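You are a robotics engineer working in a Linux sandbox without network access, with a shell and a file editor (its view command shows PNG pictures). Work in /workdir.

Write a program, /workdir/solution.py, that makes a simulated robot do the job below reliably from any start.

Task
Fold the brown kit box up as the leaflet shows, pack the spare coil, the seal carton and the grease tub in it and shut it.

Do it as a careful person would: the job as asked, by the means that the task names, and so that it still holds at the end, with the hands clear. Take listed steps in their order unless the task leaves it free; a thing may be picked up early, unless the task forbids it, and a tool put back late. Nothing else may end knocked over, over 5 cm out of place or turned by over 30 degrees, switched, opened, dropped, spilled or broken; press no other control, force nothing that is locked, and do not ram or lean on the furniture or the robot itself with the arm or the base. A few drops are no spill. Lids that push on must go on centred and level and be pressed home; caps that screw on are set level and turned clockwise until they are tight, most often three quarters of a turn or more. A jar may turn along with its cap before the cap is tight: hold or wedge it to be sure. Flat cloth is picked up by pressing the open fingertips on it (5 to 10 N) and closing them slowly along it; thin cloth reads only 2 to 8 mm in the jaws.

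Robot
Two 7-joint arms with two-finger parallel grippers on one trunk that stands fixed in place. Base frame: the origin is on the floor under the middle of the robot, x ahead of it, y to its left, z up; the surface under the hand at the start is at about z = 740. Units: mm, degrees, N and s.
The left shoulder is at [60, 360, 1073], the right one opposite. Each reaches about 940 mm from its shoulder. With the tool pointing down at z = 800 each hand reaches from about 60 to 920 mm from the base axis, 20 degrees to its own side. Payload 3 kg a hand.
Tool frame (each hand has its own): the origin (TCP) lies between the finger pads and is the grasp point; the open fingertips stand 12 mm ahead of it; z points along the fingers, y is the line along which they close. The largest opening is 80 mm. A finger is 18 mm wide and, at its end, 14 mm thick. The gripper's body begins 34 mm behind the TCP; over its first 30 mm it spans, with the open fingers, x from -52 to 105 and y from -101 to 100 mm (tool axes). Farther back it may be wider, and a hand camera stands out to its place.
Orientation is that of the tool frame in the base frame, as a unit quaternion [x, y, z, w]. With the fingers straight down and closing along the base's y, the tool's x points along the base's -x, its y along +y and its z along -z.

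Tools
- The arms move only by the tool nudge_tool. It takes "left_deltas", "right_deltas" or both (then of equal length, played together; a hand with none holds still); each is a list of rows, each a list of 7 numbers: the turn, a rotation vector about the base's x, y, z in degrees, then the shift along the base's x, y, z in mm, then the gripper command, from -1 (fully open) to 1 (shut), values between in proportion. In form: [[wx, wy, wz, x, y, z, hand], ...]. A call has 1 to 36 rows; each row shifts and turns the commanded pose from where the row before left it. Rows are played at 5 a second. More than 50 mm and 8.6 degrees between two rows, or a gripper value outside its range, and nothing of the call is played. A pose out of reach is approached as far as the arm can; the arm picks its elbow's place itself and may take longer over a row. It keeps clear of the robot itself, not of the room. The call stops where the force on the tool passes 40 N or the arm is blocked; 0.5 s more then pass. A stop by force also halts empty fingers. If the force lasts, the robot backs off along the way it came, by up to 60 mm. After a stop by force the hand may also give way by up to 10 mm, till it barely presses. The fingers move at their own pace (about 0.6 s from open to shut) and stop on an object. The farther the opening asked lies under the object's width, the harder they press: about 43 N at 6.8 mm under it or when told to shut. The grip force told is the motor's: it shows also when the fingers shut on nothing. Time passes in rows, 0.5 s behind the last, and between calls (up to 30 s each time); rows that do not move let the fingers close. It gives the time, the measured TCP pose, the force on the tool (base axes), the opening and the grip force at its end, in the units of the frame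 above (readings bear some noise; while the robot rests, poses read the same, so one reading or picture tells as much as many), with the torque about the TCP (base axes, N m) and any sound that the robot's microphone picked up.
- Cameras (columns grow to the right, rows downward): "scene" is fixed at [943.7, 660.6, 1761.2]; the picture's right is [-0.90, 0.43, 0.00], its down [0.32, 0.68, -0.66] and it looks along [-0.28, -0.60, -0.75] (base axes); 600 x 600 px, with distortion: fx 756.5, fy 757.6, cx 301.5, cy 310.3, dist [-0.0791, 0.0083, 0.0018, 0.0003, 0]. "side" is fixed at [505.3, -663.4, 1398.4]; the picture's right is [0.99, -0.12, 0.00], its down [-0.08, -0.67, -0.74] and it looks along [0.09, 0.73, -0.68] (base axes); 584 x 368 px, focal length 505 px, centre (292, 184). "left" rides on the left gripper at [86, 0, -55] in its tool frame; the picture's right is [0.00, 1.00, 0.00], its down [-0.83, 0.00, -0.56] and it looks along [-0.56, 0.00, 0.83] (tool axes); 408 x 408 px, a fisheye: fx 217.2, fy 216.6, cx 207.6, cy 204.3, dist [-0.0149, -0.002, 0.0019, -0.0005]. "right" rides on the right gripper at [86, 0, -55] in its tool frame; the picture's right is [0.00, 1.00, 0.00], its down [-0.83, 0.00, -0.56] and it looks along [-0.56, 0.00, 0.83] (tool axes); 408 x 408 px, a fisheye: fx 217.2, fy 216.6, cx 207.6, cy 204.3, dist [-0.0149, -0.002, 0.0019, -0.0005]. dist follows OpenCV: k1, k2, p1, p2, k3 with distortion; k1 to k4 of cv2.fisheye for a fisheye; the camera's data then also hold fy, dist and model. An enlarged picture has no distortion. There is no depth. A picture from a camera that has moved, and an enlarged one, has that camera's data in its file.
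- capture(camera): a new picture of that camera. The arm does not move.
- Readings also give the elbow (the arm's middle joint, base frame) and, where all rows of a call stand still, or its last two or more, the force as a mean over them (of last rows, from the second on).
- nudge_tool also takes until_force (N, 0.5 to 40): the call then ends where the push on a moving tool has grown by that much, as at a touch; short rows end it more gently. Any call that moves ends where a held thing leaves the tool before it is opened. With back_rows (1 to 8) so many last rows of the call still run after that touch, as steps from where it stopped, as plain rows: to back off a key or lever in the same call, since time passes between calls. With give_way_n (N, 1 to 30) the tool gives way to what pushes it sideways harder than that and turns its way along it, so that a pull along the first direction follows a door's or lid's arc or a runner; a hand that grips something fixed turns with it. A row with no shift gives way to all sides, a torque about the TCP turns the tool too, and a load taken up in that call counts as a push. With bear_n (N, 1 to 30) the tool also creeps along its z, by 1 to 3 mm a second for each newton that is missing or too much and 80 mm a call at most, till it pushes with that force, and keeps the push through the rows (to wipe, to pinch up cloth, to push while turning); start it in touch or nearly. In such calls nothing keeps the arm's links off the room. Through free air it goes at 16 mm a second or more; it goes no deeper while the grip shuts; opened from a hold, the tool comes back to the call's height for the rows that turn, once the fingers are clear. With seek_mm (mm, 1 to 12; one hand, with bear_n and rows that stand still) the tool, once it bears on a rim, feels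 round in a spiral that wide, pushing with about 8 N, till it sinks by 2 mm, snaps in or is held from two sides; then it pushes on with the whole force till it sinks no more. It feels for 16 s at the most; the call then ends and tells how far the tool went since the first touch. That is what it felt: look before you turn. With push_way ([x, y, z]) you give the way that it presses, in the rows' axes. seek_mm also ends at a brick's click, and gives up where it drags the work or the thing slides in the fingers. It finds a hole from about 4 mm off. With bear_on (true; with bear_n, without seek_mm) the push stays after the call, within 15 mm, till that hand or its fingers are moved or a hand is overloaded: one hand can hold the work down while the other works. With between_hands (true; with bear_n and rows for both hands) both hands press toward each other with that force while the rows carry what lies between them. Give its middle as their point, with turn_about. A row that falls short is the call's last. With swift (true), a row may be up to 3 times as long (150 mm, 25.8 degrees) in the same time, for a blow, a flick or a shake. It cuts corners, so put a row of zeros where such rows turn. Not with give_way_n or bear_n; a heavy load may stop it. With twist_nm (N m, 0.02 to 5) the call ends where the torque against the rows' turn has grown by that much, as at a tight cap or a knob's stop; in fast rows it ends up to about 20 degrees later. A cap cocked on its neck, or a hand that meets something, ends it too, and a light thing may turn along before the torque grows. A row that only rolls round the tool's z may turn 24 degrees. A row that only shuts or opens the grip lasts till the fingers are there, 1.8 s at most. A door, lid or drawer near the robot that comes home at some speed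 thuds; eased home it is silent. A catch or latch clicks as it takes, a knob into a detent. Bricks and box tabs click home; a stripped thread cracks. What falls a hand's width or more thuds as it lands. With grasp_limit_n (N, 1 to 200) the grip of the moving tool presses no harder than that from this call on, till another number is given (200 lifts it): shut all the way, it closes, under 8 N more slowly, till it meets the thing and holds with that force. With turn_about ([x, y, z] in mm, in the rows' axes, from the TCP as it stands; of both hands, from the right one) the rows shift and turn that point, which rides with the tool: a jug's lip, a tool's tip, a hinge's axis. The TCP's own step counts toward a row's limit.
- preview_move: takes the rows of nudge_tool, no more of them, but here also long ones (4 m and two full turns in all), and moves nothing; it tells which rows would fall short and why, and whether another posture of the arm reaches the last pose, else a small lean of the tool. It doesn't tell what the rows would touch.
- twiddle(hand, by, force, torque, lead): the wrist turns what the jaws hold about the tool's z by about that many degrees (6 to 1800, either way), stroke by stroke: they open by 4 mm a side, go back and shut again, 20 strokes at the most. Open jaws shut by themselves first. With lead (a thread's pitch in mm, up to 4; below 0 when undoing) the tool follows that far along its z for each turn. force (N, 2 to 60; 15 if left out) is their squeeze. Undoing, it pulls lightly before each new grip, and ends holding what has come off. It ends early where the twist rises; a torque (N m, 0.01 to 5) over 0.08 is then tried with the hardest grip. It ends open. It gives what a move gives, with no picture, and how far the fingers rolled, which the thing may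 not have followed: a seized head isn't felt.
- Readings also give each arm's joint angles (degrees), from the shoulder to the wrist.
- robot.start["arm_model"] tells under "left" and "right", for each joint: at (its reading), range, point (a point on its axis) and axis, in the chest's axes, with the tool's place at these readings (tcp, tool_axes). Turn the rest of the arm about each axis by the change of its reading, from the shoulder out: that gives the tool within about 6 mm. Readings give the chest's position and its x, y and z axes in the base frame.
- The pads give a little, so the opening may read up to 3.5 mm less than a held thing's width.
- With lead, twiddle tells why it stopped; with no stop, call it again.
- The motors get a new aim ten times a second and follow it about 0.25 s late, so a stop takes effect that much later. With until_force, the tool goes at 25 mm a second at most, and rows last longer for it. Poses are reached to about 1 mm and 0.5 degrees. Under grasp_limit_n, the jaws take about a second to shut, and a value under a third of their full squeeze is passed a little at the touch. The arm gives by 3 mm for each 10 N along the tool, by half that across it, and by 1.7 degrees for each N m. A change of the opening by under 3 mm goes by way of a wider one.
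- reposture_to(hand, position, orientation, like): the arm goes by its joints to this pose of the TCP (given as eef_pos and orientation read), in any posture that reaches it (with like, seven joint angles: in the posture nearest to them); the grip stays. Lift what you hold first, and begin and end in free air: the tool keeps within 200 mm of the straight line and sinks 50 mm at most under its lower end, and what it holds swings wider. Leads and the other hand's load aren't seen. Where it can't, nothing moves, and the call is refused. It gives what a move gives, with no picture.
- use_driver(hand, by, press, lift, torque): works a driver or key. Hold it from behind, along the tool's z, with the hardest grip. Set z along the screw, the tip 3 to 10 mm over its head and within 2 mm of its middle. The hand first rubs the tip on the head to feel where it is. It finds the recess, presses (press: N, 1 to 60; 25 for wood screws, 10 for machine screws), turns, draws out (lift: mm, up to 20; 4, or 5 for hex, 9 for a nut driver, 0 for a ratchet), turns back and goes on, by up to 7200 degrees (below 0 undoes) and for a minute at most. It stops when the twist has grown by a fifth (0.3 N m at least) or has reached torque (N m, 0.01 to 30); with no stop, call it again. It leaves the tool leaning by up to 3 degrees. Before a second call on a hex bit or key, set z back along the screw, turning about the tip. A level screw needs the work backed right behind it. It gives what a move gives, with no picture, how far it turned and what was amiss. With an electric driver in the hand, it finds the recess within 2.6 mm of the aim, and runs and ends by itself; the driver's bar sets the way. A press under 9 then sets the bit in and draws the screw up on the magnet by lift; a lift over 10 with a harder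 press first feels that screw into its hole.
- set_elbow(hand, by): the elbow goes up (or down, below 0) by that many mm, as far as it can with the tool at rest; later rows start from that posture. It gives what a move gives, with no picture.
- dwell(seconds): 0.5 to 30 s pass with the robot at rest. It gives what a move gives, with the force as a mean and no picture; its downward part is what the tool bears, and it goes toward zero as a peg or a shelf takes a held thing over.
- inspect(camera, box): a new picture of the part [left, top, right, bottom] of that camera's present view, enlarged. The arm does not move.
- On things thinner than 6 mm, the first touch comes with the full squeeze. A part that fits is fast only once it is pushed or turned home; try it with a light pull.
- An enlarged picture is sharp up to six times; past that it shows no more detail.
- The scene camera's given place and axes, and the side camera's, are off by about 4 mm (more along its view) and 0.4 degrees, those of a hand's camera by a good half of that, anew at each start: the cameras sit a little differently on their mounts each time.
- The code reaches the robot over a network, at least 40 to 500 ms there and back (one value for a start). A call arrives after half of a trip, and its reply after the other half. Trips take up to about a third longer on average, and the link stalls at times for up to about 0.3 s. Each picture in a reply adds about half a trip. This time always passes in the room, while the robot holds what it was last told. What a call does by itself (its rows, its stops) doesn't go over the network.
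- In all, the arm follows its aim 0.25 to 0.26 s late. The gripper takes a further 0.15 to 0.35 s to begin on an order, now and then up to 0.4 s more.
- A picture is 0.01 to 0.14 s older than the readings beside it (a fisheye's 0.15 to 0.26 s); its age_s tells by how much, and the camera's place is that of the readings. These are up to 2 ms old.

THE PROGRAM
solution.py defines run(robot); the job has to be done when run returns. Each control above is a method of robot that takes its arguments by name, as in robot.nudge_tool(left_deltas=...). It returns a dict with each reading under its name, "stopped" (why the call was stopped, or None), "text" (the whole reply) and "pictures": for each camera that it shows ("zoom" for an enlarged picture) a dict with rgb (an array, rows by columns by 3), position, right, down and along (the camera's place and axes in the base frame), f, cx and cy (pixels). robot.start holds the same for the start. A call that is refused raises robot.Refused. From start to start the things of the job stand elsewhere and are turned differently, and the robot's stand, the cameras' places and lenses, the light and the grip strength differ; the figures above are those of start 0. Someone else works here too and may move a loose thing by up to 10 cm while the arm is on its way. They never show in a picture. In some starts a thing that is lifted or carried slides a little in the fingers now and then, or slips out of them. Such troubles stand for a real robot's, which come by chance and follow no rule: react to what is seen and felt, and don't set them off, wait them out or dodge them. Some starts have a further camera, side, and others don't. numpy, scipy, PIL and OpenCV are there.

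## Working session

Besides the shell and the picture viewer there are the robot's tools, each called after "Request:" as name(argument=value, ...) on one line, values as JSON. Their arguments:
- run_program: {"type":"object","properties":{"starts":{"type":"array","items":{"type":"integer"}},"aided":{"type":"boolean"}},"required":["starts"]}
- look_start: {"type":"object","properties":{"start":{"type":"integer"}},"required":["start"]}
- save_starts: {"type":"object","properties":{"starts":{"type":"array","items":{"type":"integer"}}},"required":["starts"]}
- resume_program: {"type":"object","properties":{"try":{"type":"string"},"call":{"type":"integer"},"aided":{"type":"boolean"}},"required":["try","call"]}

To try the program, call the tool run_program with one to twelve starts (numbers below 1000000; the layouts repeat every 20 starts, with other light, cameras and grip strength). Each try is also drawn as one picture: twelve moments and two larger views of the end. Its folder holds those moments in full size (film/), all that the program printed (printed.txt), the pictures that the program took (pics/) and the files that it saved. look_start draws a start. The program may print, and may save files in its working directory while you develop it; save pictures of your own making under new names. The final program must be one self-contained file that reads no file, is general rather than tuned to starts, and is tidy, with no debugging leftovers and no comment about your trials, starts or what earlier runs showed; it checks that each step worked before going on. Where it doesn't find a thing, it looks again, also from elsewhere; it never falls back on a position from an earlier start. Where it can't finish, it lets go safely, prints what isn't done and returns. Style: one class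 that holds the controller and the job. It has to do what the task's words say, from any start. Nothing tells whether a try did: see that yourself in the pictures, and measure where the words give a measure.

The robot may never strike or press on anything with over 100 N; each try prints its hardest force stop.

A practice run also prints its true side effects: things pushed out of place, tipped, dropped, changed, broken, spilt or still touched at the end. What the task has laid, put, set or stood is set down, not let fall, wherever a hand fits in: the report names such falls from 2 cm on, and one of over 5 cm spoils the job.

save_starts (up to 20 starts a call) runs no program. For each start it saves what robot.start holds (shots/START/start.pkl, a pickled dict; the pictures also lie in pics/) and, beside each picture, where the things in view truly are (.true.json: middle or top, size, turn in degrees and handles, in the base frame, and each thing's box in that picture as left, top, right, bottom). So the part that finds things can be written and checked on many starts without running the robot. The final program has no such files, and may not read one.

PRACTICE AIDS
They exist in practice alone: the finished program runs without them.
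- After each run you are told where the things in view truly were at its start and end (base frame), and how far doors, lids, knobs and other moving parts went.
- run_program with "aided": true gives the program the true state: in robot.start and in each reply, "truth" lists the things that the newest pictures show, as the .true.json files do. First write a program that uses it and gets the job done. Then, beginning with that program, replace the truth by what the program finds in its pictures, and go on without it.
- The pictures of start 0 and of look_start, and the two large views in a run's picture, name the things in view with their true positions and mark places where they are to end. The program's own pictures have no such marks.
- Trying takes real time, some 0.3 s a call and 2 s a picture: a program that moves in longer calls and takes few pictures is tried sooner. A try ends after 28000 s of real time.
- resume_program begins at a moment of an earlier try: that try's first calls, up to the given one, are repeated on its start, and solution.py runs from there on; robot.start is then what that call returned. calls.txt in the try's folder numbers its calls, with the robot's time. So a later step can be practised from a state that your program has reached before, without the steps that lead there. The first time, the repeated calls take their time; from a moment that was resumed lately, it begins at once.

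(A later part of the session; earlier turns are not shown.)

```bash
cd /workdir; sed -n 1,300p src/d_job.py
```

```text
    # ---------------------------------------------------------------- the job, step by step

    def workplace(self, stage):
        """Where the box's floor is to lie: near the table's edge, but clear of the trunk."""
        from_edge, from_robot = {'folding': (140, 430), 'rearing': (-25, 385), 'reared': (20, 335),
                                 'packing': (95, 430)}[stage]
        return np.array([max(from_robot, self.limits['near'] + from_edge), min(0, self.limits['left'] - 260)])

    def lies_at(self, place, slack=1):
        return (abs(np.r_[self.origin[:2] - place, self.yaw]) < slack * np.array((10, 18, 5))).all()

    def drag_blank(self):
        """One stroke of both hands that slides the blank to its workplace and turns it there."""
        start, goal = self.origin, np.r_[self.workplace('folding'), TABLE_Z]
        twist = np.clip(1.3 * self.turn_left(), -50, 50)
        height = dict.fromkeys(HANDS, 12)

        def on_blank(hand, part, turned):
            way = 90 * SIDE[hand] + turned * twist
            spot = start + part * (goal - start) + 95 * level(way) + height[hand] * Z
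            return self.local(standing(spot, posture(way, 10, way), 12))

        self.travel({hand: on_blank(hand, -.05, -.5) for hand in HANDS})
        self.move({hand: self.shifted(hand, -8 * Z) for hand in HANDS}, step=2, still=2)
        self.bear(HANDS, 5.5)
        for hand in HANDS:
            height[hand] += self.shifted(hand)[0][2] - on_blank(hand, 0, 0)[0][2]
        self.move({hand: on_blank(hand, 1.06, -.5) for hand in HANDS}, step=5)
        self.move({hand: [on_blank(hand, 1.06, turned) for turned in np.linspace(-.4, .5, 10)] for hand in HANDS},
                  step=2.7)
        self.move({hand: [self.shifted(hand, k * Z) for k in (2, 4, 8, 30)] for hand in HANDS})
        self.set_frame(goal, self.yaw + .75 * twist)

    def lift_edge(self, hand, hinge, way, length, angle, rotation, hold, force):
        """Presses a finger against the edge of a flat panel and takes the edge up by friction."""
        out = level(way)
        face = foremost(rotation, -out)

        def beside(gap, height):
            return pose(hinge + (length + gap) * out + height * Z, rotation, 0, face)

        def edge(at):
            return (length * cos(at) + HALF * sin(at)) * out + length * sin(at) * Z

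        self.travel({hand: beside(6, 14)})
        self.go(hand, beside(4, 5), step=2, still=1)
        self.skim(hand)
        hold()
        self.creep(hand, -out, force, 12)
        marks = [0, *range(6, angle - 1, 8), angle]
        for start, end in zip(marks, marks[1:]):
            ease = out * np.clip((self.force(hand) @ out - force) * .12, -.6, .6)
            self.go(hand, [self.shifted(hand, edge(at) - edge(start) + ease)
                           for at in np.linspace(start, end, 4)[1:]], step=5, still=2)
            force *= .9
        self.go(hand, self.shifted(hand, (length * (1 - cos(angle)) + 9) * out), step=5)

    def overfold(self, hand, hinge, way, length, angle, rotation):
        """Pushes a raised panel upright and far beyond, as it springs back by some two fifths."""
        out = level(way)
        face = foremost(rotation, -out)

        def at(reach, height):
            return pose(hinge + reach * out + height * Z, rotation, 0, face)

        def behind(fold):
            return at((length - 9) * cos(fold) + HALF * sin(fold),
                      HALF + (length - 9) * sin(fold) - HALF * cos(fold))

        self.travel({hand: at(length + 10, 8)})
        self.go(hand, [at(HALF + length * cos(fold), max(4, length * sin(fold) - 9))
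                       for fold in range(25, 91, 5)], step=4)
        self.go(hand, [behind(fold) for fold in np.linspace(95, angle, 14)], step=4, still=2)
        self.wait(5)
        self.go(hand, [behind(fold) for fold in np.linspace(angle - 5, 70, 9)] + [at(28, length - 7)], step=8)

    def crease(self, hand, panel, hinge, way, length, goal, lifter, pusher, hold, force=14):
        """Folds a short panel up so that it rests near the goal angle."""
        hinge = np.r_[hinge, 0]
        if self.fold[panel] < 12:
            self.expect(panel, 22)
            self.lift_edge(hand, hinge, way, length, 50, lifter, hold, force)
        else:
            hold()
        self.look(hand)
        if self.fold[panel] < 12:
            return
        if panel in self.pushes and self.fold[panel] > .6 * goal:
            self.pushes[panel] += 1.5 * (goal - self.fold[panel])
        self.expect(panel, goal)
        self.overfold(hand, hinge, way, length, min(self.pushes.setdefault(panel, goal / .59 + 5), 172), pusher)

    def fold_side(self, hand):
        side = SIDE[hand]
        self.crease(hand, hand + ' side', (0, 81.5 * side), 90 * side, 43.5, 91,
                    posture(180), posture(90 * side, 8, 90 * side),
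                    lambda: self.hold_down(OTHER[hand], (0, -45 * side), posture(-90 * side, 10, -90 * side), 50))
        for end in ENDS:
            self.expect(f'{hand} {end} ear', -30 * (self.fold[hand + ' side'] > 60))

    def fold_ear(self, hand, end):
        """Swings an ear in across the floor. The finger rises as it goes, to keep the ear off the floor."""
        side, sign = SIDE[hand], ENDS[end]
        panel, rotation = f'{hand} {end} ear', posture(90 - 90 * sign)

        def behind(fold):
            along = sign * cos(fold) * U - side * sin(fold) * V
            normal = sign * sin(fold) * U + side * cos(fold) * V
            hinge = np.array([66 * sign, 82.7 * side, np.interp(fold, (45, 105, 135), (22, 36, 32))])
            corner = np.array(foremost(rotation, -normal))
            return pose(hinge + 32 * along + HALF * normal, rotation, 0, corner)

        if end == 'front':
            self.hold_down(OTHER[hand], (155 + 15 * side, -35 * side), posture(0, 15, -45 * side), 50, 20)
        else:
            self.hold_down(OTHER[hand], (-115, 0), posture(180), 78, 20)
        self.look(hand)
        self.travel({hand: behind(-70)})
        self.expect(panel, 40)
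        self.go(hand, [behind(fold) for fold in range(-60, 71, 10)], step=7)
        if self.go(hand, [behind(fold) for fold in range(75, 151, 5)], step=4, until_force=8):
            self.wait(3)
            self.expect(panel, 85)
            self.go(hand, [behind(fold) for fold in range(140, 60, -10)], step=7)
        else:
            self.go(hand, behind(40), step=7)

    def square_sides(self):
        """Presses both sides upright, which brings the ears down for the front wall to roll over."""
        def beside(gap):
            rotations = {hand: posture(90 * SIDE[hand], 8, 90 * SIDE[hand]) for hand in HANDS}
            return {hand: pose((0, SIDE[hand] * (81.5 + HALF + gap), 30), rotation, 0,
                               foremost(rotation, -SIDE[hand] * V)) for hand, rotation in rotations.items()}

        self.travel(beside(20))
        self.move(beside(4), step=4)
        self.move(beside(-2), step=1, still=5)
        self.move(beside(15), step=4)

    def front_height(self):
        """How high the far edge of the front wall's inner half stands."""
        bends = np.cumsum([self.fold[panel] for panel in FRONT])
        return sin(bends) @ (43.5, 6.1, 44.4)

    def raise_front(self):
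        """Breaks the crease of the front wall, so that the wall's far edge stays off the table."""
        hinge, length, rotation = np.array([-69, -52, 0]), 94, posture(-90, 10, -90)
        face = foremost(rotation, U)

        def hold():
            self.hold_down('left', (15, 42), posture(90, 10, 90), 50)

        def at(reach, height):
            return pose(hinge - reach * U + height * Z, rotation, 0, face)

        flat = self.front_height() < 8
        for panel in FRONT:
            self.expect(panel, 10 * (panel != 'inner wall'))
        if flat:
            self.lift_edge('right', hinge, 180, length, 38, rotation, hold, 7)
        else:
            hold()
        self.travel({'right': at(length + 8, 10)}, 40)
        self.go('right', at(length + 4, 4), step=1.5, still=1)
        self.skim('right')
        self.creep('right', U, 5, 14, .25)
        self.go('right', [at(length * cos(fold) - 1, max(1.5, length * sin(fold) - 16))
                          for fold in range(15, 61, 5)], step=3, still=2)
        self.go('right', self.shifted('right', -55 * U), step=6)

    def roll_front(self):
        """Stands the front wall up and rolls its inner half over the ears, between the open fingers."""
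        def outside(fold, gap=0):
            opening = np.interp(fold, (55, 70), (0, 34))
            rotation = posture(90, np.interp(fold, (20, 50), (0, 15)), 180)
            reach = np.interp(fold, (30, 65), (68, 75.4)) + 94 * cos(fold) + gap
            return pose((-reach, 42, max(5, 94 * sin(fold) - 18)), rotation, opening,
                        foremost(rotation, U, 13 + opening / 2))

        def rolling(fold):
            lean = min(15, (150 - fold) / 3)
            rotation, outer = posture(90, lean, 180), 13 * (fold < 90 - lean)
            crease = -69 * U + 44.9 * Z + 6.1 * steep(90 - min(fold, 80))
            point = crease + (25 - fold / 25 + outer) * steep(90 - fold) + HALF * steep(180 - fold)
            return pose(point + 42 * V, rotation, 34, foremost(rotation, U, 17 + outer))

        self.square_sides()
        self.hold_down('right', (160, -20), posture(0, 15, 0), 78)
        self.look('left')
        self.travel({'left': outside(15, 12)})
        for panel in (*FRONT, 'left front ear', 'right front ear'):
            self.expect(panel, 90)
        self.go('left', [outside(fold) for fold in range(15, 76, 5)], step=3)
        self.go('left', [rolling(fold) for fold in range(0, 151, 10)], step=3, still=2)
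        self.go('left', pose((-64, 42, 18), posture(90), 34), step=2, still=2)
        self.rise('right')
        self.park('right')
        self.go('left', pose((-64, 42, 10), posture(90), 34), step=1, still=2)
        self.grip('left', 20)
        self.pinch('left', 6, 10.5)
        self.grip('left', 0, 3, grasp_limit_n=20)
        self.clicks = 0
        for _ in range(5):
            self.go('left', self.shifted('left', -2.5 * Z), step=.5, still=2)
            if self.force('left')[2] > 26 or self.clicks > 1:
                break
        self.go('left', self.shifted('left', 2 * Z), step=.5, still=2, grasp_limit_n=9)
        rotation = posture(-90, 12, -90)
        self.travel({'right': standing(np.array([-65, -120, 70]), rotation)})
        self.go('right', standing(np.array([-65, -58, 54]), rotation), step=8)
        self.creep('right', -Z, 30, 20, .3)
        self.go('right', [self.shifted('right', shift) for shift in (4 * Z, 16 * Z, 24 * Z - 60 * V)], step=10)
        self.park('right')

    def wall_grip(self, opening, tilt, height=13):
        """The left hand astride the front wall of a tray that is reared by `tilt`."""
        return reared(pose((-66, 42, height), posture(90), opening), tilt)

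    def seize_front_wall(self):
        tilt = self.fold['floor']
        self.park('right')
        self.travel({'left': self.wall_grip(44, tilt, 80)}, 190)
        self.go('left', self.wall_grip(44, tilt), step=8, still=1)
        self.pinch('left', 6, 11.5)
        self.unsure |= {'floor', 'back wall'}
        return tilt

    def slide_tray(self, stage, tilt):
        """Takes the tray that the left hand holds to a workplace, and sets it straight."""
        self.set_frame(self.workplace(stage), 0)
        self.go('left', self.wall_grip(0, tilt), step=6, swing=2, still=2)

    def fold_back_wall(self):
        """Tips the tray upright over the back wall. It then rests half reared, with the lid flat."""
        first = self.seize_front_wall()
        self.slide_tray('rearing', first)
        self.fold.update({'floor': 38, 'back wall': 0})
        self.go('left', [self.wall_grip(0, tilt) for tilt in np.linspace(first, 86, 25)[1:]], still=2)
        self.wait(3)
        self.go('left', [self.wall_grip(0, tilt) for tilt in range(84, 43, -4)], still=2)
        self.slide_tray('reared', 43)
        self.grip('left', 40)
        self.go('left', self.wall_grip(40, 43, 75), step=10)
        self.rise('left', 210)

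    def fold_wing(self, hand):
        side = SIDE[hand]
        self.crease(hand, hand + ' wing', (198, 77.5 * side), 90 * side, 34.5, WING,
                    posture(0), posture(90 * side, 10, 90 * side),
                    lambda: self.hold_down(OTHER[hand], (200, -54 * side), posture(-90 * side, 18, -90 * side), 40))

    def fold_flap(self):
        self.crease('right', 'flap', (240.5, -50), 0, 34, FLAP, posture(-90, 12, -90), posture(-90, 12, -90),
                    lambda: self.hold_down('left', (190, 45), posture(90, 18, 90), 30, 28), 17)

    def lower_tray(self):
        """Sets the tray back on its floor, wholly on the table."""
        tilt = self.seize_front_wall()
        self.slide_tray('packing', tilt)
        self.fold.update({'floor': 0, 'back wall': self.fold['back wall'] + tilt})
        self.go('left', [self.wall_grip(0, at) for at in np.linspace(tilt, 0, 14)[1:]], still=2)
        self.grip('left', 34)

    def surroundings(self, thing):
        """Points of the box, of the other things and of what may stand beyond the line, from a thing's foot."""
        foot = np.r_[self.things[thing], TABLE_Z]
        others = [np.r_[self.things[other], TABLE_Z + 27] + 28 * level(way)
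                  for other in SIZE.keys() - {thing} for way in range(0, 360, 30)]
        beyond = [(foot[0] + x, self.limits['left'] + 50, TABLE_Z + 60) for x in range(-120, 121, 10)]
        return np.r_[folded(self.shape())[:, 0], others, beyond] - foot

    def roomiest_grip(self, thing, yaw):
        """The gap around the best grip, and its camera direction, span, opening and tip height."""
        length, breadth, _ = SIZE[thing]
        grips = {CARTON: [(yaw + 90, length), (yaw, breadth)], COIL: [(yaw, breadth), (yaw + 90, length)],
                 TUB: [(camera, breadth) for camera in (180, 90, 135, 225)]}[thing]
        points = self.surroundings(thing)

        def gap(grip):
            across, along, height = abs(points @ turn(Z, grip[0])).T
            fingers = np.maximum(along - grip[2] / 2 - 14, across - 10)[height > grip[3]]
            body = np.maximum(along - 101, across - 52)[height > grip[3] + 44]
            return min(3, *fingers, *body)

        best = max([(180 + wrap(camera, 180), span, min(80, span + spare), tips)
                    for tips in (8, 17) for camera, span in grips for spare in (28, 14)], key=gap)
        return gap(best), *best

    def draw_clear(self, hand, thing):
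        """Presses on a thing that stands too close to others for a grip, and draws it away from them."""
        points = self.surroundings(thing)
        points = points[points[:, 2] > 8, :2]
        x, y = -np.linalg.norm(points, axis=1) ** -4 @ points
        way, start = np.degrees(np.arctan2(y, x)), self.things[thing]
        end = np.clip(start + 50 * level(way)[:2], np.add((self.limits['near'], self.limits['right']), 30),
                      (np.inf, self.limits['left'] - 15))
        self.travel({hand: self.local(standing(np.r_[start, TABLE_Z + 55],
                                               posture(180 + wrap(way, 180), 12, way)))}, 150)
        self.touch_down(hand)
        self.creep(hand, -Z, 5, 8, .3)
```

```bash
cd /workdir; sed -n 300,560p src/d_job.py; cat dev/build.sh dev/binj.sh dev/e2.py dev/e.py dev/trace.py dev/fails.sh
```

```text
        self.creep(hand, -Z, 5, 8, .3)
        self.go(hand, self.shifted(hand, np.r_[end - start, 0] @ self.axes), step=4, still=2)
        self.rise(hand, 130)
        self.things[thing] = end

    def pick_up(self, hand, thing):
        """Grips a thing and lifts it a little; tells its span there, and how high it is held."""
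        self.park(OTHER[hand])
        middle, yaw = self.locate(hand, thing)
        gap, camera, span, opening, tips = self.roomiest_grip(thing, yaw)
        if gap < 1.5:
            self.draw_clear(hand, thing)
            middle, yaw = self.locate(hand, thing)
            _, camera, span, opening, tips = self.roomiest_grip(thing, yaw)

        def over(height, opening):
            return self.local(pose((*middle, TABLE_Z + height), posture(camera), opening))

        if not self.sight(hand, thing, over(62, 80)) or np.linalg.norm(self.things[thing] - middle) > 14:
            raise InterruptedError('the ' + thing + ' has moved')
        self.go(hand, over(40, opening), step=8, still=2)
        if not self.go(hand, over(tips, opening), step=5, until_force=8):
            raise InterruptedError('a finger lands on the ' + thing)
        self.pinch(hand, 20, span + 10, 20)
        self.carrier = hand
        self.rise(hand, 48 + tips)
        return span, tips

    def carry(self, hand, thing, route, height=0):
        for goal in route:
            self.travel({hand: goal}, max(height, goal[0][2]), still=2)
            self.things[thing] = self.measured(hand)[0][:2]
            if self.width(hand) < 20:
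                self.carrier = None
                raise InterruptedError('the ' + thing + ' has slipped out')

    def set_down(self, hand, thing, route, tips):
        """Stands a thing at the end of a route, or back where it was if it meets something there."""
        home = self.shifted(hand)
        self.carry(hand, thing, route)
        if self.touch_down(hand) > tips + 12:
            self.carry(hand, thing, [*route[-2::-1], home], route[-1][0][2] + 8)
            self.touch_down(hand)
        self.let_go(hand)
        self.rise(hand, 110)

    def hand_for(self, thing):
        return 'left' if self.things[thing][1] > self.workplace('folding')[1] else 'right'

    def turn_left(self):
        """How far the blank has still to turn. If it lies the wrong way round, its lid goes by the right."""
        return wrap(-self.yaw - 40) + 40

    def room(self, spots):
        """How far these spots are from where the blank will sweep and the hands will work."""
        place = self.workplace('folding')
        start, end = self.origin[:2], place
        sweep = ([(start + k * (end - start), self.yaw) for k in np.linspace(0, 1, 12)]
                 + [(end, self.yaw + k * self.turn_left()) for k in np.linspace(0, 1, 30)])
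        gaps = [abs(spots[:, 1] - place[1]) - 150]
        for middle, yaw in sweep:
            u, v = turn(Z, -yaw)[:2, :2] @ (spots - middle).T
            gaps.append(np.min([np.hypot(np.maximum(abs(u - mid) - length, 0), np.maximum(abs(v) - width, 0))
                                for mid, length, width in ((56, 219, 80), (50, 172, 125))], axis=0))
        return np.min(gaps, axis=0)

    def in_the_way(self, thing):
        return self.room(self.things[thing][None])[0] < (38 if self.fold['left side'] > 60 else 45)

    def move_aside(self, thing):
        hand, limits = self.hand_for(thing), self.limits
        spots = np.mgrid[limits['near'] + 40:limits['near'] + 400:10,
                         limits['right'] + 35:limits['left'] - 35:5].reshape(2, -1).T
        cost = np.linalg.norm(spots - self.things[thing], axis=1) + 20 * np.maximum(62 - self.room(spots), 0)
        for other in SIZE.keys() - {thing}:
            cost += 20 * np.maximum(110 - np.linalg.norm(spots - self.things[other], axis=1), 0)
        cost += 20 * np.maximum(SIDE[hand] * (self.workplace('folding')[1] - spots[:, 1]), 0)
        cost += 20 * np.maximum(abs(spots[:, 0] - 500) - 200, 0)
        spot = spots[cost.argmin()]
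        _, tips = self.pick_up(hand, thing)
        self.set_down(hand, thing, [self.local(pose((*spot, TABLE_Z + 36 + tips), posture(-90 * SIDE[hand])))], tips)

    def in_box(self, thing):
        return (self.axes.T @ (np.r_[self.things[thing], 0] - self.origin))[:2]

    def is_packed(self, thing):
        return self.is_locked() and (abs(self.in_box(thing)) < (58, 72)).all()

    def free_place(self, thing):
        """The spot nearest to a thing's place where it and the fingers clear the walls and the other things."""
        spots = np.mgrid[-44:48:2, -50:52:2].reshape(2, -1).T
        needs = np.add(FOOTPRINT[thing], (0, 17))
        gaps = [np.min((62, 80) - abs(spots - (2, 0)) - needs, axis=1)]
        gaps += [np.max(abs(spots - self.in_box(other)) - needs - FOOTPRINT[other], axis=1)
                 for other in SIZE if self.is_packed(other)]
        return spots[np.argmin(np.linalg.norm(spots - PLACE[thing], axis=1) - 10 * np.min(gaps, axis=0).clip(max=4))]

    def pack(self, thing):
        """Carries a thing low to the side of the box, and only just over the wall into it."""
        hand = self.hand_for(thing)
        u, v = self.free_place(thing)
        span, tips = self.pick_up(hand, thing)
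        beside = self.where(hand)[1]
        if thing == CARTON and span < SIZE[thing][0]:
            route = [(u, beside, 36)]
        else:
            route = [(u, beside, 36), (u, 135 * np.sign(beside), 36), (u, v, 52)]
        self.set_down(hand, thing, [pose(point + tips * Z, posture(180)) for point in route], tips)

    def swing_lid(self):
        """The right hand swings the lid over till the flap is near the front wall; the left steadies the tray."""
        slant, creased = posture(180, 35, 180), self.fold['lid'] > 20
        start = self.fold['back wall'] + self.fold['lid'] - 3

        def on_lid(angle):
            if creased:     # pushed near its crease, it takes the back wall along
                wall, reach, lean = np.interp(angle, (start, 150), (self.fold['back wall'], 90)), 35, 45
            else:
                wall, reach = min(angle - self.fold['lid'], 90), np.interp(angle, (75, 120, 155), (108, 90, 38))
                lean = np.interp(angle, (35, 60, 80, 130), (7, 15, 15, 40))
            rotation, normal = posture(0, lean), steep(angle - 90)
            root = 69 * U + HALF * (Z + normal) + 43.5 * steep(wall)
            point = reach * steep(angle) if angle >= 75 or creased else 129 * steep(angle) + 14 * rotation[:, 2]
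            return pose(root + point, rotation, 50, foremost(rotation, -normal, 0))

        def astride(height, opening):
            return pose((-28, 81.5, 25) + height * steep(125), slant, opening)

        def ahead(u, z):
            return pose((u, 0, z), slant, 50, foremost(slant, U, 0))

        position, rotation, opening = on_lid(start)
        self.travel({'left': astride(50, 30), 'right': (position + 16 * U, rotation, opening)}, 205 if creased else 165)
        self.go('left', astride(0, 30), step=6, still=1)
        self.pinch('left', 1, 5)
        self.unsure |= {'back wall', 'lid', 'flap'}
        self.go('right', [on_lid(angle) for angle in np.linspace(start, 120, 30)], step=8, still=2)
        self.grip('left', 22)
        self.go('left', [astride(45, 22), ahead(-100, 75), ahead(-90, 40)], step=12)
        self.go('left', ahead(-71, 38), step=2)
        self.go('right', [on_lid(angle) for angle in range(123, 158, 2)], step=4, still=2)
        self.go('left', [ahead(-100, 42), ahead(-100, 112)], step=8)

    def shut_lid(self):
        """The left hand, a finger on the flap and one on the lid, tucks the flap in; the right backs the wall."""
        slant, backing = posture(90, 22, 180), posture(0, 40)

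        def behind(u, z):
            return pose((u, 0, z), backing, 50, foremost(backing, -U, 0))

        def on_flap(lid, flap, gap=0):
            point = (69 * U + 44.9 * Z + 128 * steep(lid) + 16 * steep(lid + flap)
                     + (HALF + gap) * steep(lid + flap - 90))
            return pose(point, slant, 30, (0, -15 - 13 * (lid + flap < 202), 12))

        def on_lid(angle):
            return pose((69 - 112 * cos(angle - 180), 0, 46.3 + 112 * sin(angle)), slant, 44, (0, 22, 12))

        flap = self.fold['flap']
        self.swing_lid()
        self.travel({'left': on_flap(155, flap, 14)}, 135)
        self.go('left', on_flap(155, flap, -1), step=2, still=1)
        self.go('right', [self.shifted('right', 14 * steep(65)), behind(88, 70), behind(80, 38)], step=8)
        self.go('right', behind(70.4, 38), step=2, still=1)
        self.go('left', [on_flap(156, at) for at in np.linspace(flap, 85, 6)], step=1.2)
        for lid, flap in ((158, 105), (161, 112), (165, 112), (168, 106)):
            self.go('left', on_flap(lid, flap), step=1.2, still=1)
        self.go('right', [behind(85, 40), behind(110, 120)], step=8)
        self.go('left', self.shifted('left', (-21, 0, -5)), step=1.5, still=1)
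        self.grip('left', 44)
        for angle in (172, 175, 178, 180, 182):
            self.go('left', on_lid(angle), step=1, still=2)
            if self.force('left')[2] > 15:
                break
        self.wait(3)
        self.fold.update({'back wall': 88, 'lid': 92, 'flap': 88})
        self.go('left', self.shifted('left', 45 * steep(112)), step=2)
        self.wait(5)

    def is_flat(self):
        return max(self.fold.values()) < 12

    def is_locked(self):
        return self.fold['front wall'] > 80 and self.fold['wall top'] + self.fold['inner wall'] > 150

    def to_do(self):
        """The steps that the last look shows as not yet done, in their order: name, tries allowed, action."""
        fold = self.fold
        loose = [thing for thing in SIZE if not self.is_packed(thing)]
        for thing in filter(self.in_the_way, loose):
            if self.tries[name := f'move the {thing} aside'] < 5:
                yield name, 5, partial(self.move_aside, thing)
        if not self.is_locked():
            if self.is_flat() and not any(self.mount[hand].any() for hand in HANDS):
                if not self.lies_at(self.workplace('folding')):
                    yield 'lay the blank straight', 14, self.drag_blank
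                yield 'check the cameras', 3, self.calibrate
            for hand in HANDS[::-1]:
                if fold[hand + ' side'] < (83 if max(fold[f'{hand} {end} ear'] for end in ENDS) < 20 else 60):
                    yield f'fold the {hand} side', 5, partial(self.fold_side, hand)
            for hand in HANDS:
                for end in ENDS:
                    if fold[f'{hand} {end} ear'] < 72:
                        yield f'fold the {hand} {end} ear', 6, partial(self.fold_ear, hand, end)
            if self.front_height() < 18:
                yield 'raise the front wall', 6, self.raise_front
            yield 'lock the front wall', 3, self.roll_front
        if len(loose) == len(SIZE) and (min(fold['left wing'], fold['right wing']) < 80 or fold['flap'] < FLAP - 14):
            if fold['floor'] < 22:
                yield 'fold the back wall', 5, self.fold_back_wall
            for hand in HANDS:
                if fold[hand + ' wing'] < 86:
                    yield f'fold the {hand} wing', 5, partial(self.fold_wing, hand)
            yield 'fold the flap', 5, self.fold_flap
        if fold['back wall'] + fold['lid'] < 172:
            if fold['floor'] > 6 or not self.lies_at(self.workplace('packing'), 1.5):
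                yield 'set the tray down', 4, self.lower_tray
            for thing in loose:
                yield f'pack the {thing}', 6, partial(self.pack, thing)
            yield 'shut the lid', 4, self.shut_lid

    def attempt(self, action):
        """Does a step, frees the hands whether it went through or not, and looks at what has come of it."""
        try:
            action()
            for hand in self.by_load():
                self.release(hand, 110)
            self.look()
        except InterruptedError:
            self.recover()
            self.look()
        for hand in HANDS:
            if self.elbow_aside(hand) > 35:
                self.reset_arm(hand)

    def run(self):
        name = 'find the box and its contents'
        try:
            self.survey()
            while step := next(self.to_do(), None):
                name, allowed, action = step
                if self.tries[name] == allowed:
                    raise RuntimeError(f'{allowed} tries have failed')
                self.attempt(action)
                self.tries[name] += 1
        except (RuntimeError, InterruptedError, self.robot.Refused) as trouble:
            self.recover()
            print(f'The job is not done. Could not {name}, nor do what follows it: {trouble}.')
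        else:
            print('The box is folded, packed and shut.')


def run(robot):
    KitBoxJob(robot).run()
#!/bin/bash
# usage: build.sh [dev files...] ; final program when none are given
cd /workdir; cat src/*.py > solution.py
[ $# -gt 0 ] && cat dev/trace.py "$@" >> solution.py
python3 -m py_compile solution.py
#!/bin/bash
cd /workdir; python3 - "$1" <<'P'
import glob,sys
src=''.join(open(f).read() for f in sorted(glob.glob('src/*.py')))
open('solution.py','w').write(src+open('dev/trace.py').read()+open(sys.argv[1]).read().replace('__SRC__',repr(src.splitlines())))
P
python3 -m py_compile solution.py
import inspect
FAULT = {262: ('swing_lid', "np.linspace(start, 120, 30)"), 266: ('swing_lid', "ahead(-100, 112)"), 270: ('shut_lid', "behind(110, 120)"),
         272: ('fold_back_wall', "np.linspace(first, 86, 25)"), 275: ('roll_front', "rolling(fold) for fold"), 277: ('shut_lid', "np.linspace(flap, 85, 6)")}
class T2(Trace):
    done = False
    def go(s, hand, poses, **kw):
        f = sys._getframe(1); r = super().go(hand, poses, **kw)
        if START in FAULT and not s.done and f.f_code.co_name == FAULT[START][0] and FAULT[START][1] in SRC[f.f_lineno - 1]:
            s.done = True; raise InterruptedError('INJECTED')
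        return r
SRC = __SRC__
def run(robot): launch(T2, robot)
def run(robot): launch(Trace, robot)


# ======================= dev harness
import os, re, sys, pickle, traceback, contextlib
np.set_printoptions(precision=1, suppress=True, linewidth=200)
START = int(os.getcwd().split('start')[-1]) if 'start' in os.getcwd() else 0
TN = {'lid flap': 'flap', 'left lid wing': 'left wing', 'right lid wing': 'right wing'}
def short(k): return 'fl' if k == 'floor' else ''.join(w[0] for w in k.split())
class Trace(KitBoxJob):
    verbose = False; most_fails = 9
    def __init__(s, robot):
        s.T = {}; s.shown = {}; s.n = 0; s.fails = 0; s.seen = Counter()
        super().__init__(robot); s.eat(robot.start)
    def eat(s, r):
        for t in r.get('truth', []) or []:
            k = t['name'].replace('brown kit box', '').strip(); s.T[TN.get(k, k)] = t
    def true_pose(s):
        b = s.T['']; yaw = s.yaw + wrap(b['yaw'] + 90 - s.yaw, 180)
        return np.array(b['centre']) + level(yaw) * 69 * (cos(b['tilt']) - 1), yaw, b['tilt']
    def true_folds(s):
        f = {k: t['now'] for k, t in s.T.items() if 'now' in t and k in PANELS}
        if '' in s.T:
            f['floor'] = s.T['']['tilt']
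            if 'back wall' in f: f['back wall'] -= f['floor']
        return f
    def off(s):
        if '' not in s.T: return ''
        c, yaw, tilt = s.true_pose(); d = s.axes.T @ (c - s.origin); return f'd{d[0]:.0f},{d[1]:.0f},{wrap(yaw - s.yaw):.0f}'
    def say(s, tag, force=False):
        ch = {k: v for k, v in s.true_folds().items() if abs(v - s.shown.get(k, 0)) > 2.5}
        if not (ch or force): return
        s.shown.update(ch)
        F = ' '.join(h[0].upper() + ','.join(f'{x:.0f}' for x in s.force(h)) for h in HANDS if np.linalg.norm(s.force(h)) > 2.4)
        print(f"{s.reading['time_s']:.0f}", tag, '|', *[f'{short(k)}={v:.0f}' for k, v in sorted(ch.items())], '|', s.off(), F, *[l for l in s.reading['text'].splitlines() if 'heard' in l], flush=True)
    def caller(s):
        f = sys._getframe(2)
        while f.f_code.co_name in ('go', 'grip', 'travel', 'move', 'rise', 'creep', 'pinch', 'park', 'wait', 'views_from', 'margin'): f = f.f_back
        return f'{f.f_code.co_name}:{f.f_lineno}'
    def swivel(s, h):
        m = s.robot.start['arm_model'][h]; R = np.eye(3); t = np.zeros(3); P = []; A = []
        for at, p, x, a in zip(m['at'], m['point'], m['axis'], s.reading[h + '_joint angles']):
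            p = R @ p + t; x = R @ x; P.append(p); A.append(x); D = turn(x, a - at); R = D @ R; t = D @ (t - p) + p
        w = P[4] + A[4] * (A[4] @ (P[5] - P[4])); sh = P[0] + A[0] * (A[0] @ (P[1] - P[0])); d = (w - sh) / np.linalg.norm(w - sh)
        side = np.cross(Z, d); side /= np.linalg.norm(side); e = P[3] - sh
        return SIDE[h] * np.degrees(np.arctan2(e @ side, e @ np.cross(d, side)))
    def arms(s): return 'sw' + ','.join(f'{s.swivel(h):.0f}' for h in HANDS)
    def margin(s, goals):
        if len(goals) > 1 or max(s.where(h)[2] for h in HANDS) > 140: return
        h, = goals; d = s.measured(OTHER[h])[0] - s.measured(h)[0]; d[2] = 0
        if np.linalg.norm(d) > 330: return
        if np.linalg.norm(s.where(h) - s.probed) < 12: return
        s.probed = s.where(h); d *= 4 / np.linalg.norm(d); out = []
        for w in (d, (0, -4 * SIDE[h], 0), (0, 0, 4)):
            t = s.robot.preview_move(**{h + '_deltas': [[0, 0, 0, *map(float, w), 0]] * 6})['text']
            m = re.search(r'row (\d+): [a-z ]*other arm', t); out.append(4 * int(m[1]) if m else 99)
        if min(out) < 99: print(f"{s.reading['time_s']:.0f} ~g", s.caller(), h, out, s.where(h).round(), s.arms(), flush=True)
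    probed = 0
    def move(s, goals, **kw):
        try: ok = super().move(goals, **kw)
        except InterruptedError as e:
            s.eat(s.reading); s.say('!m ' + s.caller() + ' ' + str(e)[:170].replace('the force on the tool passed its limit', 'F') + ' '.join(l[60:170] for l in s.reading['text'].splitlines() if 'out of reach' in l) + ' '.join(str(s.where(h).round()) for h in goals) + s.arms(), True); raise
        s.eat(s.reading); s.say(s.caller(), 'heard' in s.reading['text'] or s.verbose); s.margin(goals); return ok
    def attempt(s, action):
        name = next(s.to_do())[0]; s.seen[name] += 1
        if s.seen[name] > 1 and 'straight' not in name:
            s.fails += 1
            if s.fails > s.most_fails: raise RuntimeError('too many')
        s.say('## ' + name + (' AGAIN' if s.seen[name] > 1 else '') + f' @{s.origin[0]:.0f},{s.origin[1]:.0f},{s.yaw:.0f} ' + s.arms(), True)
        def act():
            try: action()
            except InterruptedError as e:
                if not str(e).startswith(('stopped', 'out of')): s.say('!! ' + str(e)[:60] + f" w={s.width('left')},{s.width('right')}", True)
                raise
        super().attempt(act)
    def picture(s, hand):
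        r = s.robot.capture(camera=hand); s.eat(r); return s.prepared(hand, r['pictures'][hand])
    def keep(s, kind, views, **more):
        s.n += 1; keys = ('position', 'right', 'down', 'along', 'f', 'cx', 'cy', 'fy', 'dist', 'rgb', 'hand')
        pickle.dump(dict(kind=kind, pics=[{k: v[k] for k in keys} for v in views], T=dict(s.T), true=s.true_folds(), pose=s.true_pose() if '' in s.T else None, origin=s.origin, yaw=s.yaw, fold=dict(s.fold), unsure=set(s.unsure), things=dict(s.things), mount=dict(s.mount), colour=dict(s.table_colour), limits=s.limits, **more), open(f'v{s.n:03d}_{kind}.pkl', 'wb'))
    def fit_box(s, views):
        s.keep('box', views); uns = set(s.unsure); ok = super().fit_box(views); t = s.true_folds()
        s.share = s.refine(views, s.shape(), np.r_[.01, np.zeros(len(PANELS) + 2)])[0]
        bad = [p for p in t if abs(t[p] - s.fold[p]) > 11 + 4 * (p == 'wall top') and (p in uns or len(views) > 1)]
        print(f"{s.reading['time_s']:.0f} {'?v' if bad or not ok else '  '} v{s.n} n{len(views)} {s.share:.2f}", s.off(), *[f"{short(p)}={s.fold[p]:.0f}" + (f'/{t[p]:.0f}' if p in t else '') for p in PANELS if p in uns or p in bad], flush=True)
        return ok
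    def find_thing(s, view, thing, over=False):
        r = super().find_thing(view, thing, over)
        if sys._getframe(1).f_code.co_name == 'sight':
            s.keep('thing', [view], thing=thing); t = s.T.get(thing)
            print(f"{s.reading['time_s']:.0f}    v{s.n}", thing, over, r and (r[0], round(r[1])), t and (t['centre'], t['yaw'], t['tilt']), flush=True)
        return r
    def roomiest_grip(s, thing, yaw):
        r = super().roomiest_grip(thing, yaw)
        if r[0] < 3: print('!! gap', thing, np.round(r))
        return r
    def touch_down(s, hand):
        r = super().touch_down(hand); print('!! touch' if r > 21 else 'touch', round(r, 1), round(s.width(hand), 1)); return r
    def reset_arm(s, hand):
        a = s.elbow_aside(hand), s.swivel(hand); super().reset_arm(hand); print('reset', hand, np.round(a), round(s.swivel(hand)))
    def calibrate(s): super().calibrate(); print('mounts', *s.mount.values(), s.limits)
    def zoom(s, name, pt=(0, 0, 40), r=150, cam='scene'):
        p = s.robot.start['pictures'][cam]
        d = s.origin + s.axes @ pt - p['position']; z = d @ p['along']; x = p['cx'] + p['f'] * (d @ p['right']) / z; y = p['cy'] + p['f'] * (d @ p['down']) / z; k = r * p['f'] / z
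        h, w = p['rgb'].shape[:2]; r = s.robot.inspect(camera=cam, box=[int(max(0, x - k)), int(max(0, y - k)), int(min(w, x + k)), int(min(h, y + k))])
        s.eat(r); cv2.imwrite(name + '.png', list(r['pictures'].values())[0]['rgb'][:, :, ::-1])
def launch(cls, robot):
    with open('log.txt', 'w') as f, contextlib.redirect_stdout(f):
        try:
            j = cls(robot); j.run(); j.shown = {}; j.say('END', True)
        except Exception: print(traceback.format_exc())
#!/bin/bash
for d in "$@"; do echo == $d; grep -E '!!|!m|~g|AGAIN|not done|Error|\?v|is folded|^  File' $d/log.txt | grep -v 'straight AGAIN' | sed -e 's/array//g' -e 's/  */ /g' -e 's/| | //' | cut -c1-${W:-170}; done
```

```bash
cd /workdir/runs; ls -d 05[012]_* | wc -l; cat 05[012]_*/log.txt | grep '##' | sed -e 's/^[0-9]* ## //' -e 's/ @.*//' | sort | uniq -c; grep -B3 -A22 'fold the flap' 052_*279/log.txt | cut -c1-150 | head -60
```

```text
34
     33 check the cameras
     31 fold the back wall
      2 fold the back wall AGAIN
     31 fold the flap
      9 fold the flap AGAIN
     32 fold the left back ear
      1 fold the left back ear AGAIN
     32 fold the left front ear
      5 fold the left front ear AGAIN
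     33 fold the left side
      8 fold the left side AGAIN
     31 fold the left wing
      2 fold the left wing AGAIN
     32 fold the right back ear
     32 fold the right front ear
     33 fold the right side
      2 fold the right side AGAIN
     31 fold the right wing
      2 fold the right wing AGAIN
     33 lay the blank straight
     22 lay the blank straight AGAIN
     32 lock the front wall
      2 lock the front wall AGAIN
     11 move the grease tub aside
      7 move the grease tub aside AGAIN
     21 move the seal carton aside
      7 move the seal carton aside AGAIN
     24 move the spare coil aside
      2 move the spare coil aside AGAIN
     31 pack the grease tub
      5 pack the grease tub AGAIN
     30 pack the seal carton
     24 pack the seal carton AGAIN
     30 pack the spare coil
      3 pack the spare coil AGAIN
     32 raise the front wall
     26 raise the front wall AGAIN
     31 set the tray down
      4 set the tray down AGAIN
     28 shut the lid
      7 shut the lid AGAIN
1087 overfold:798 | rw=161 | d0,-2,-0 L-3,5,21 R-1,-3,2
1097 overfold:800 | rw=95 | d0,-2,-0 L-3,5,21
1105    v29 n2 1.00 d1,-1,-0 rw=100/95
1105 ## fold the flap @380,-12,0 sw-6,-3 | | d1,-1,-0 
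1118 ~g hold_down:384 left [99, 24, 99] [191.  46.  88.] sw9,6
1140 lift_edge:774 | f=3 | d-0,-0,-0 L-9,3,28 R11,0,1
1152 lift_edge:778 | f=0 | d-1,3,-1 L-9,3,28
1169    v30 n1 0.95 d1,-3,0 f=3/0
1175    v31 n2 0.99 d1,-0,-0
1175 ## fold the flap AGAIN @378,-8,-1 sw-6,-3 | | d1,-0,-0 
1230    v32 n1 0.96 d0,-2,0 f=3/0
1236    v33 n2 1.00 d0,-1,-0
1236 ## fold the flap AGAIN @379,-8,-1 sw-6,-3 | | d0,-1,-0 
1247 ~g hold_down:384 left [99, 24, 99] [192.  44.  88.] sw9,6
1275 lift_edge:778 | f=7 | d-1,3,-1 L-8,2,28 R11,-1,-0
1276 lift_edge:778 | f=14 | d-1,3,-1 L-8,2,29 R11,-1,-1
1279 lift_edge:778 | f=23 | d-1,3,-1 L-8,3,29 R12,-0,1
1280 lift_edge:778 | f=32 | d-1,3,-1 L-8,3,28 R7,-0,1
1282 lift_edge:778 | f=40 | d-1,3,-1 L-8,3,27 R8,-1,2
1284 lift_edge:778 | f=16 | d-1,3,-1 L-7,2,29
1291    v34 n1 0.97 d1,-2,1 f=19/16
1301 overfold:796 | f=89 | d1,-2,1 L-6,1,26 R2,-1,3
1306 overfold:798 | f=103 | d1,-2,1 L-5,1,26 R4,2,-0
1314 overfold:800 | f=59 | d1,-2,1 L-6,0,26
1323    v35 n2 0.99 d1,-1,0 f=56/59
1323 ## set the tray down @377,-5,-2 sw-6,-2 | | d1,-1,0 
1336 seize_front_wall:949 | iw=94 | d-1,0,0 
1340 slide_tray:956 | fl=36 | d-0,0,0 
1343 lower_tray:986 | bw=36 fl=0 | d0,-1,0 L0,-0,5
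1350    v36 n2 0.99 d-1,-1,0 fl=1/0 bw=37/36
1350 ## pack the grease tub @454,-10,-0 sw-0,-0 | | d-1,-1,0 
1358    v37 grease tub False (array([ 505.8, -336.5]), 360) ([506.0, -337.0, 754.0], 171.0, 0)
1360    v38 grease tub False (array([ 506.7, -336.4]), 18) ([506.0, -337.0, 754.0], 171.0, 0)
touch 11.2 43.1
1388    v39 n2 0.99 d-1,-1,1
```

```bash
cd /workdir; cp -r src dev/src_052; grep -A40 'INJECTED' runs/052_*275/log.txt | cut -c1-170 | head -70; echo; grep -A40 'INJECTED' runs/052_*270/log.txt | cut -c1-170 | head -20;  echo; grep -A30 'INJECTED' runs/052_*262/log.txt | cut -c1-170 | head -30
```

```text
885 !! INJECTED w=35.2,77.7 | | d2,1,0 L6,-2,4 R-1,-2,19
888 release:416 | fw=51 iw=16 wt=54 | d1,1,0 R-0,-1,19
reset left [ 7. -2.] -1
reset right [92. 29.] -2
907    v25 n2 0.98 d-0,-0,0 fw=49/50 wt=53/54 iw=21/16 lfe=93/90 rfe=89/87
907 ## lock the front wall AGAIN @459,-10,2 sw-0,-0 | | d-0,-0,0 
939    v26 n1 0.82 d-1,-1,0
972 roll_front:919 | bw=-3 fw=25 wt=110 | d-1,-1,0 L-7,2,14 R-2,-1,19
975 !m roll_front:920 stopped in row 7 (left hand): F at 44 N (the readings are from after the stop); the commanded pose is now the measured one[-69.  40.  33.]sw5,11 | i
977 !m release:416 a hand falls short[163. -22. 109.]sw5,10 | | d3,-1,0 L-1,-1,3
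979 release:416 | bw=-0 fw=38 iw=16 wt=64 | d7,-1,0 
reset left [ 2. -1.] -1
reset right [35. 10.] -1
996 ?v v27 n2 0.98 d-0,-1,0 fw=36/38 wt=50/64 iw=37/16 lfe=91/88 rfe=90/88
996 ## lock the front wall AGAIN @469,-8,2 sw-0,0 | | d-0,-1,0 
1025    v28 n1 0.84 d-1,-2,1
1037 roll_front:915 | fw=41 | d-1,-2,1 R-6,-2,20
1045 roll_front:918 | fw=48 | d-1,-2,1 R-6,-1,21
1057 roll_front:919 | bw=-3 fw=24 wt=109 | d0,-2,1 L-2,1,10 R-6,-2,21
1060 !m roll_front:920 stopped in row 8 (left hand): F at 45 N (the readings are from after the stop); the commanded pose is now the measured one[-69.  40.  34.]sw5,12 | 
1063 release:416 | fw=30 wt=86 | d15,-3,-0 
1066 release:416 | bw=-0 fw=36 iw=16 lfe=81 ls=87 wt=66 | d16,-4,-0 
reset left [ 0. -0.] -2
reset right [35. 11.] -1
1082 ?v v29 n2 0.96 d0,-1,-0 fw=34/36 wt=49/66 iw=102/16 lfe=82/81 rfe=91/88
reset left [ 5. -0.] -2
reset right [ 3. -0.] -2
The job is not done. Could not lock the front wall, nor do what follows it: 3 tries have failed.
1092 END | fw=36 iw=16 lbe=83 lfe=81 ls=87 rbe=85 rfe=88 rs=92 wt=66 | d0,-1,-0 

1601 !! INJECTED w=29.8,49.9 | | d2,-0,0 
reset left [ 3. -1.] 1
reset right [12.  3.] -2
1624 ?v v45 n2 1.00 d-1,-0,0 bw=87/86 l=81/82 f=70/91
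1624 ## shut the lid AGAIN @453,-13,-0 sw0,-0 | | d-1,-0,0 
1634 swing_lid:1157 | l=84 | d-0,-1,-1 
1636 !m swing_lid:1158 stopped in row 8 (left hand): F at 50 N (the readings are from after the stop); the commanded pose is now the measured one[-41.  81.  51.]sw-47,11 
reset left [107. -21.] 0
reset right [38. 11.] -2
1659 ?v v46 n2 1.00 d-1,-0,-0 f=55/87
The box is folded, packed and shut.
1659 END | bw=87 f=87 fw=89 iw=88 lbe=89 lfe=90 ls=90 lw=91 l=90 rbe=89 rfe=90 rs=90 rw=95 wt=92 | d-1,-0,-0 

1381 !! INJECTED w=2.9,50.3 | | d-2,-0,-1 
1385 release:414 | rbe=90 | d-3,-0,-1 
1390 release:416 | l=25 | d-8,-0,-1 
1392 release:416 | bw=68 l=16 | d-42,-2,-1 
reset left [147. -27.] -3
reset right [50. 12.] -2
1402 look:683 | bw=47 lbe=86 l=13 rbe=85 | d-44,-19,-9 
1402    v47 n2 0.99 d-1,1,0 bw=49/47 l=11/13 f=58/59
1402 ## set the tray down AGAIN @388,-34,-9 sw-1,0 | | d-1,1,0 
1430    v48 n2 1.00 d-1,1,-0 fl=1/0 bw=48/46
1430 ## shut the lid AGAIN @431,-11,0 sw-1,0 | | d-1,1,-0 
1438 swing_lid:1157 | bw=37 | d-9,17,13 
1443 swing_lid:1159 | bw=31 fl=4 l=10 | d-10,4,11 L0,3,1 R1,-3,0
1472 !! the fingers do not hold what they should w=5.4,50.7 | | d-11,4,11 L-1,4,2 R1,-3,2
1474 release:413 | bw=36 fl=0 | d-10,6,13 
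reset left [149. -28.] -3
reset right [15.  5.] -1
1493    v49 n2 1.00 d-0,0,-0
1493 ## set the tray down AGAIN @421,-5,13 sw-1,0 | | d-0,0,-0 
1517    v50 n2 0.99 d-1,-0,-0 fl=1/0 bw=38/37
1517 ## shut the lid AGAIN @432,-8,0 sw-1,0 | | d-1,-0,-0 
1537 swing_lid:1161 | bw=91 lbe=90 l=29 | d-1,-0,-0 
1544 swing_lid:1163 | l=24 | d-10,-0,-0 
1547 swing_lid:1164 | l=30 | d-1,-0,-0 
1553 swing_lid:1165 | l=66 rbe=90 | d-0,-1,-0 R-0,1,4
1570 shut_lid:1188 | f=63 l=64 | d-0,-1,1 
1573 shut_lid:1189 | f=83 | d-1,-1,-0 L-3,-1,2
1576 shut_lid:1191 | f=100 l=69 | d-1,-1,1 L-4,-1,2 R4,0,-0
1578 shut_lid:1191 | bw=88 f=104 l=73 | d-1,-1,-0 L-5,1,2 R5,0,-0
1581 shut_lid:1191 | l=76 | d-1,-1,-0 L-4,-1,2 R4,-0,-0
```

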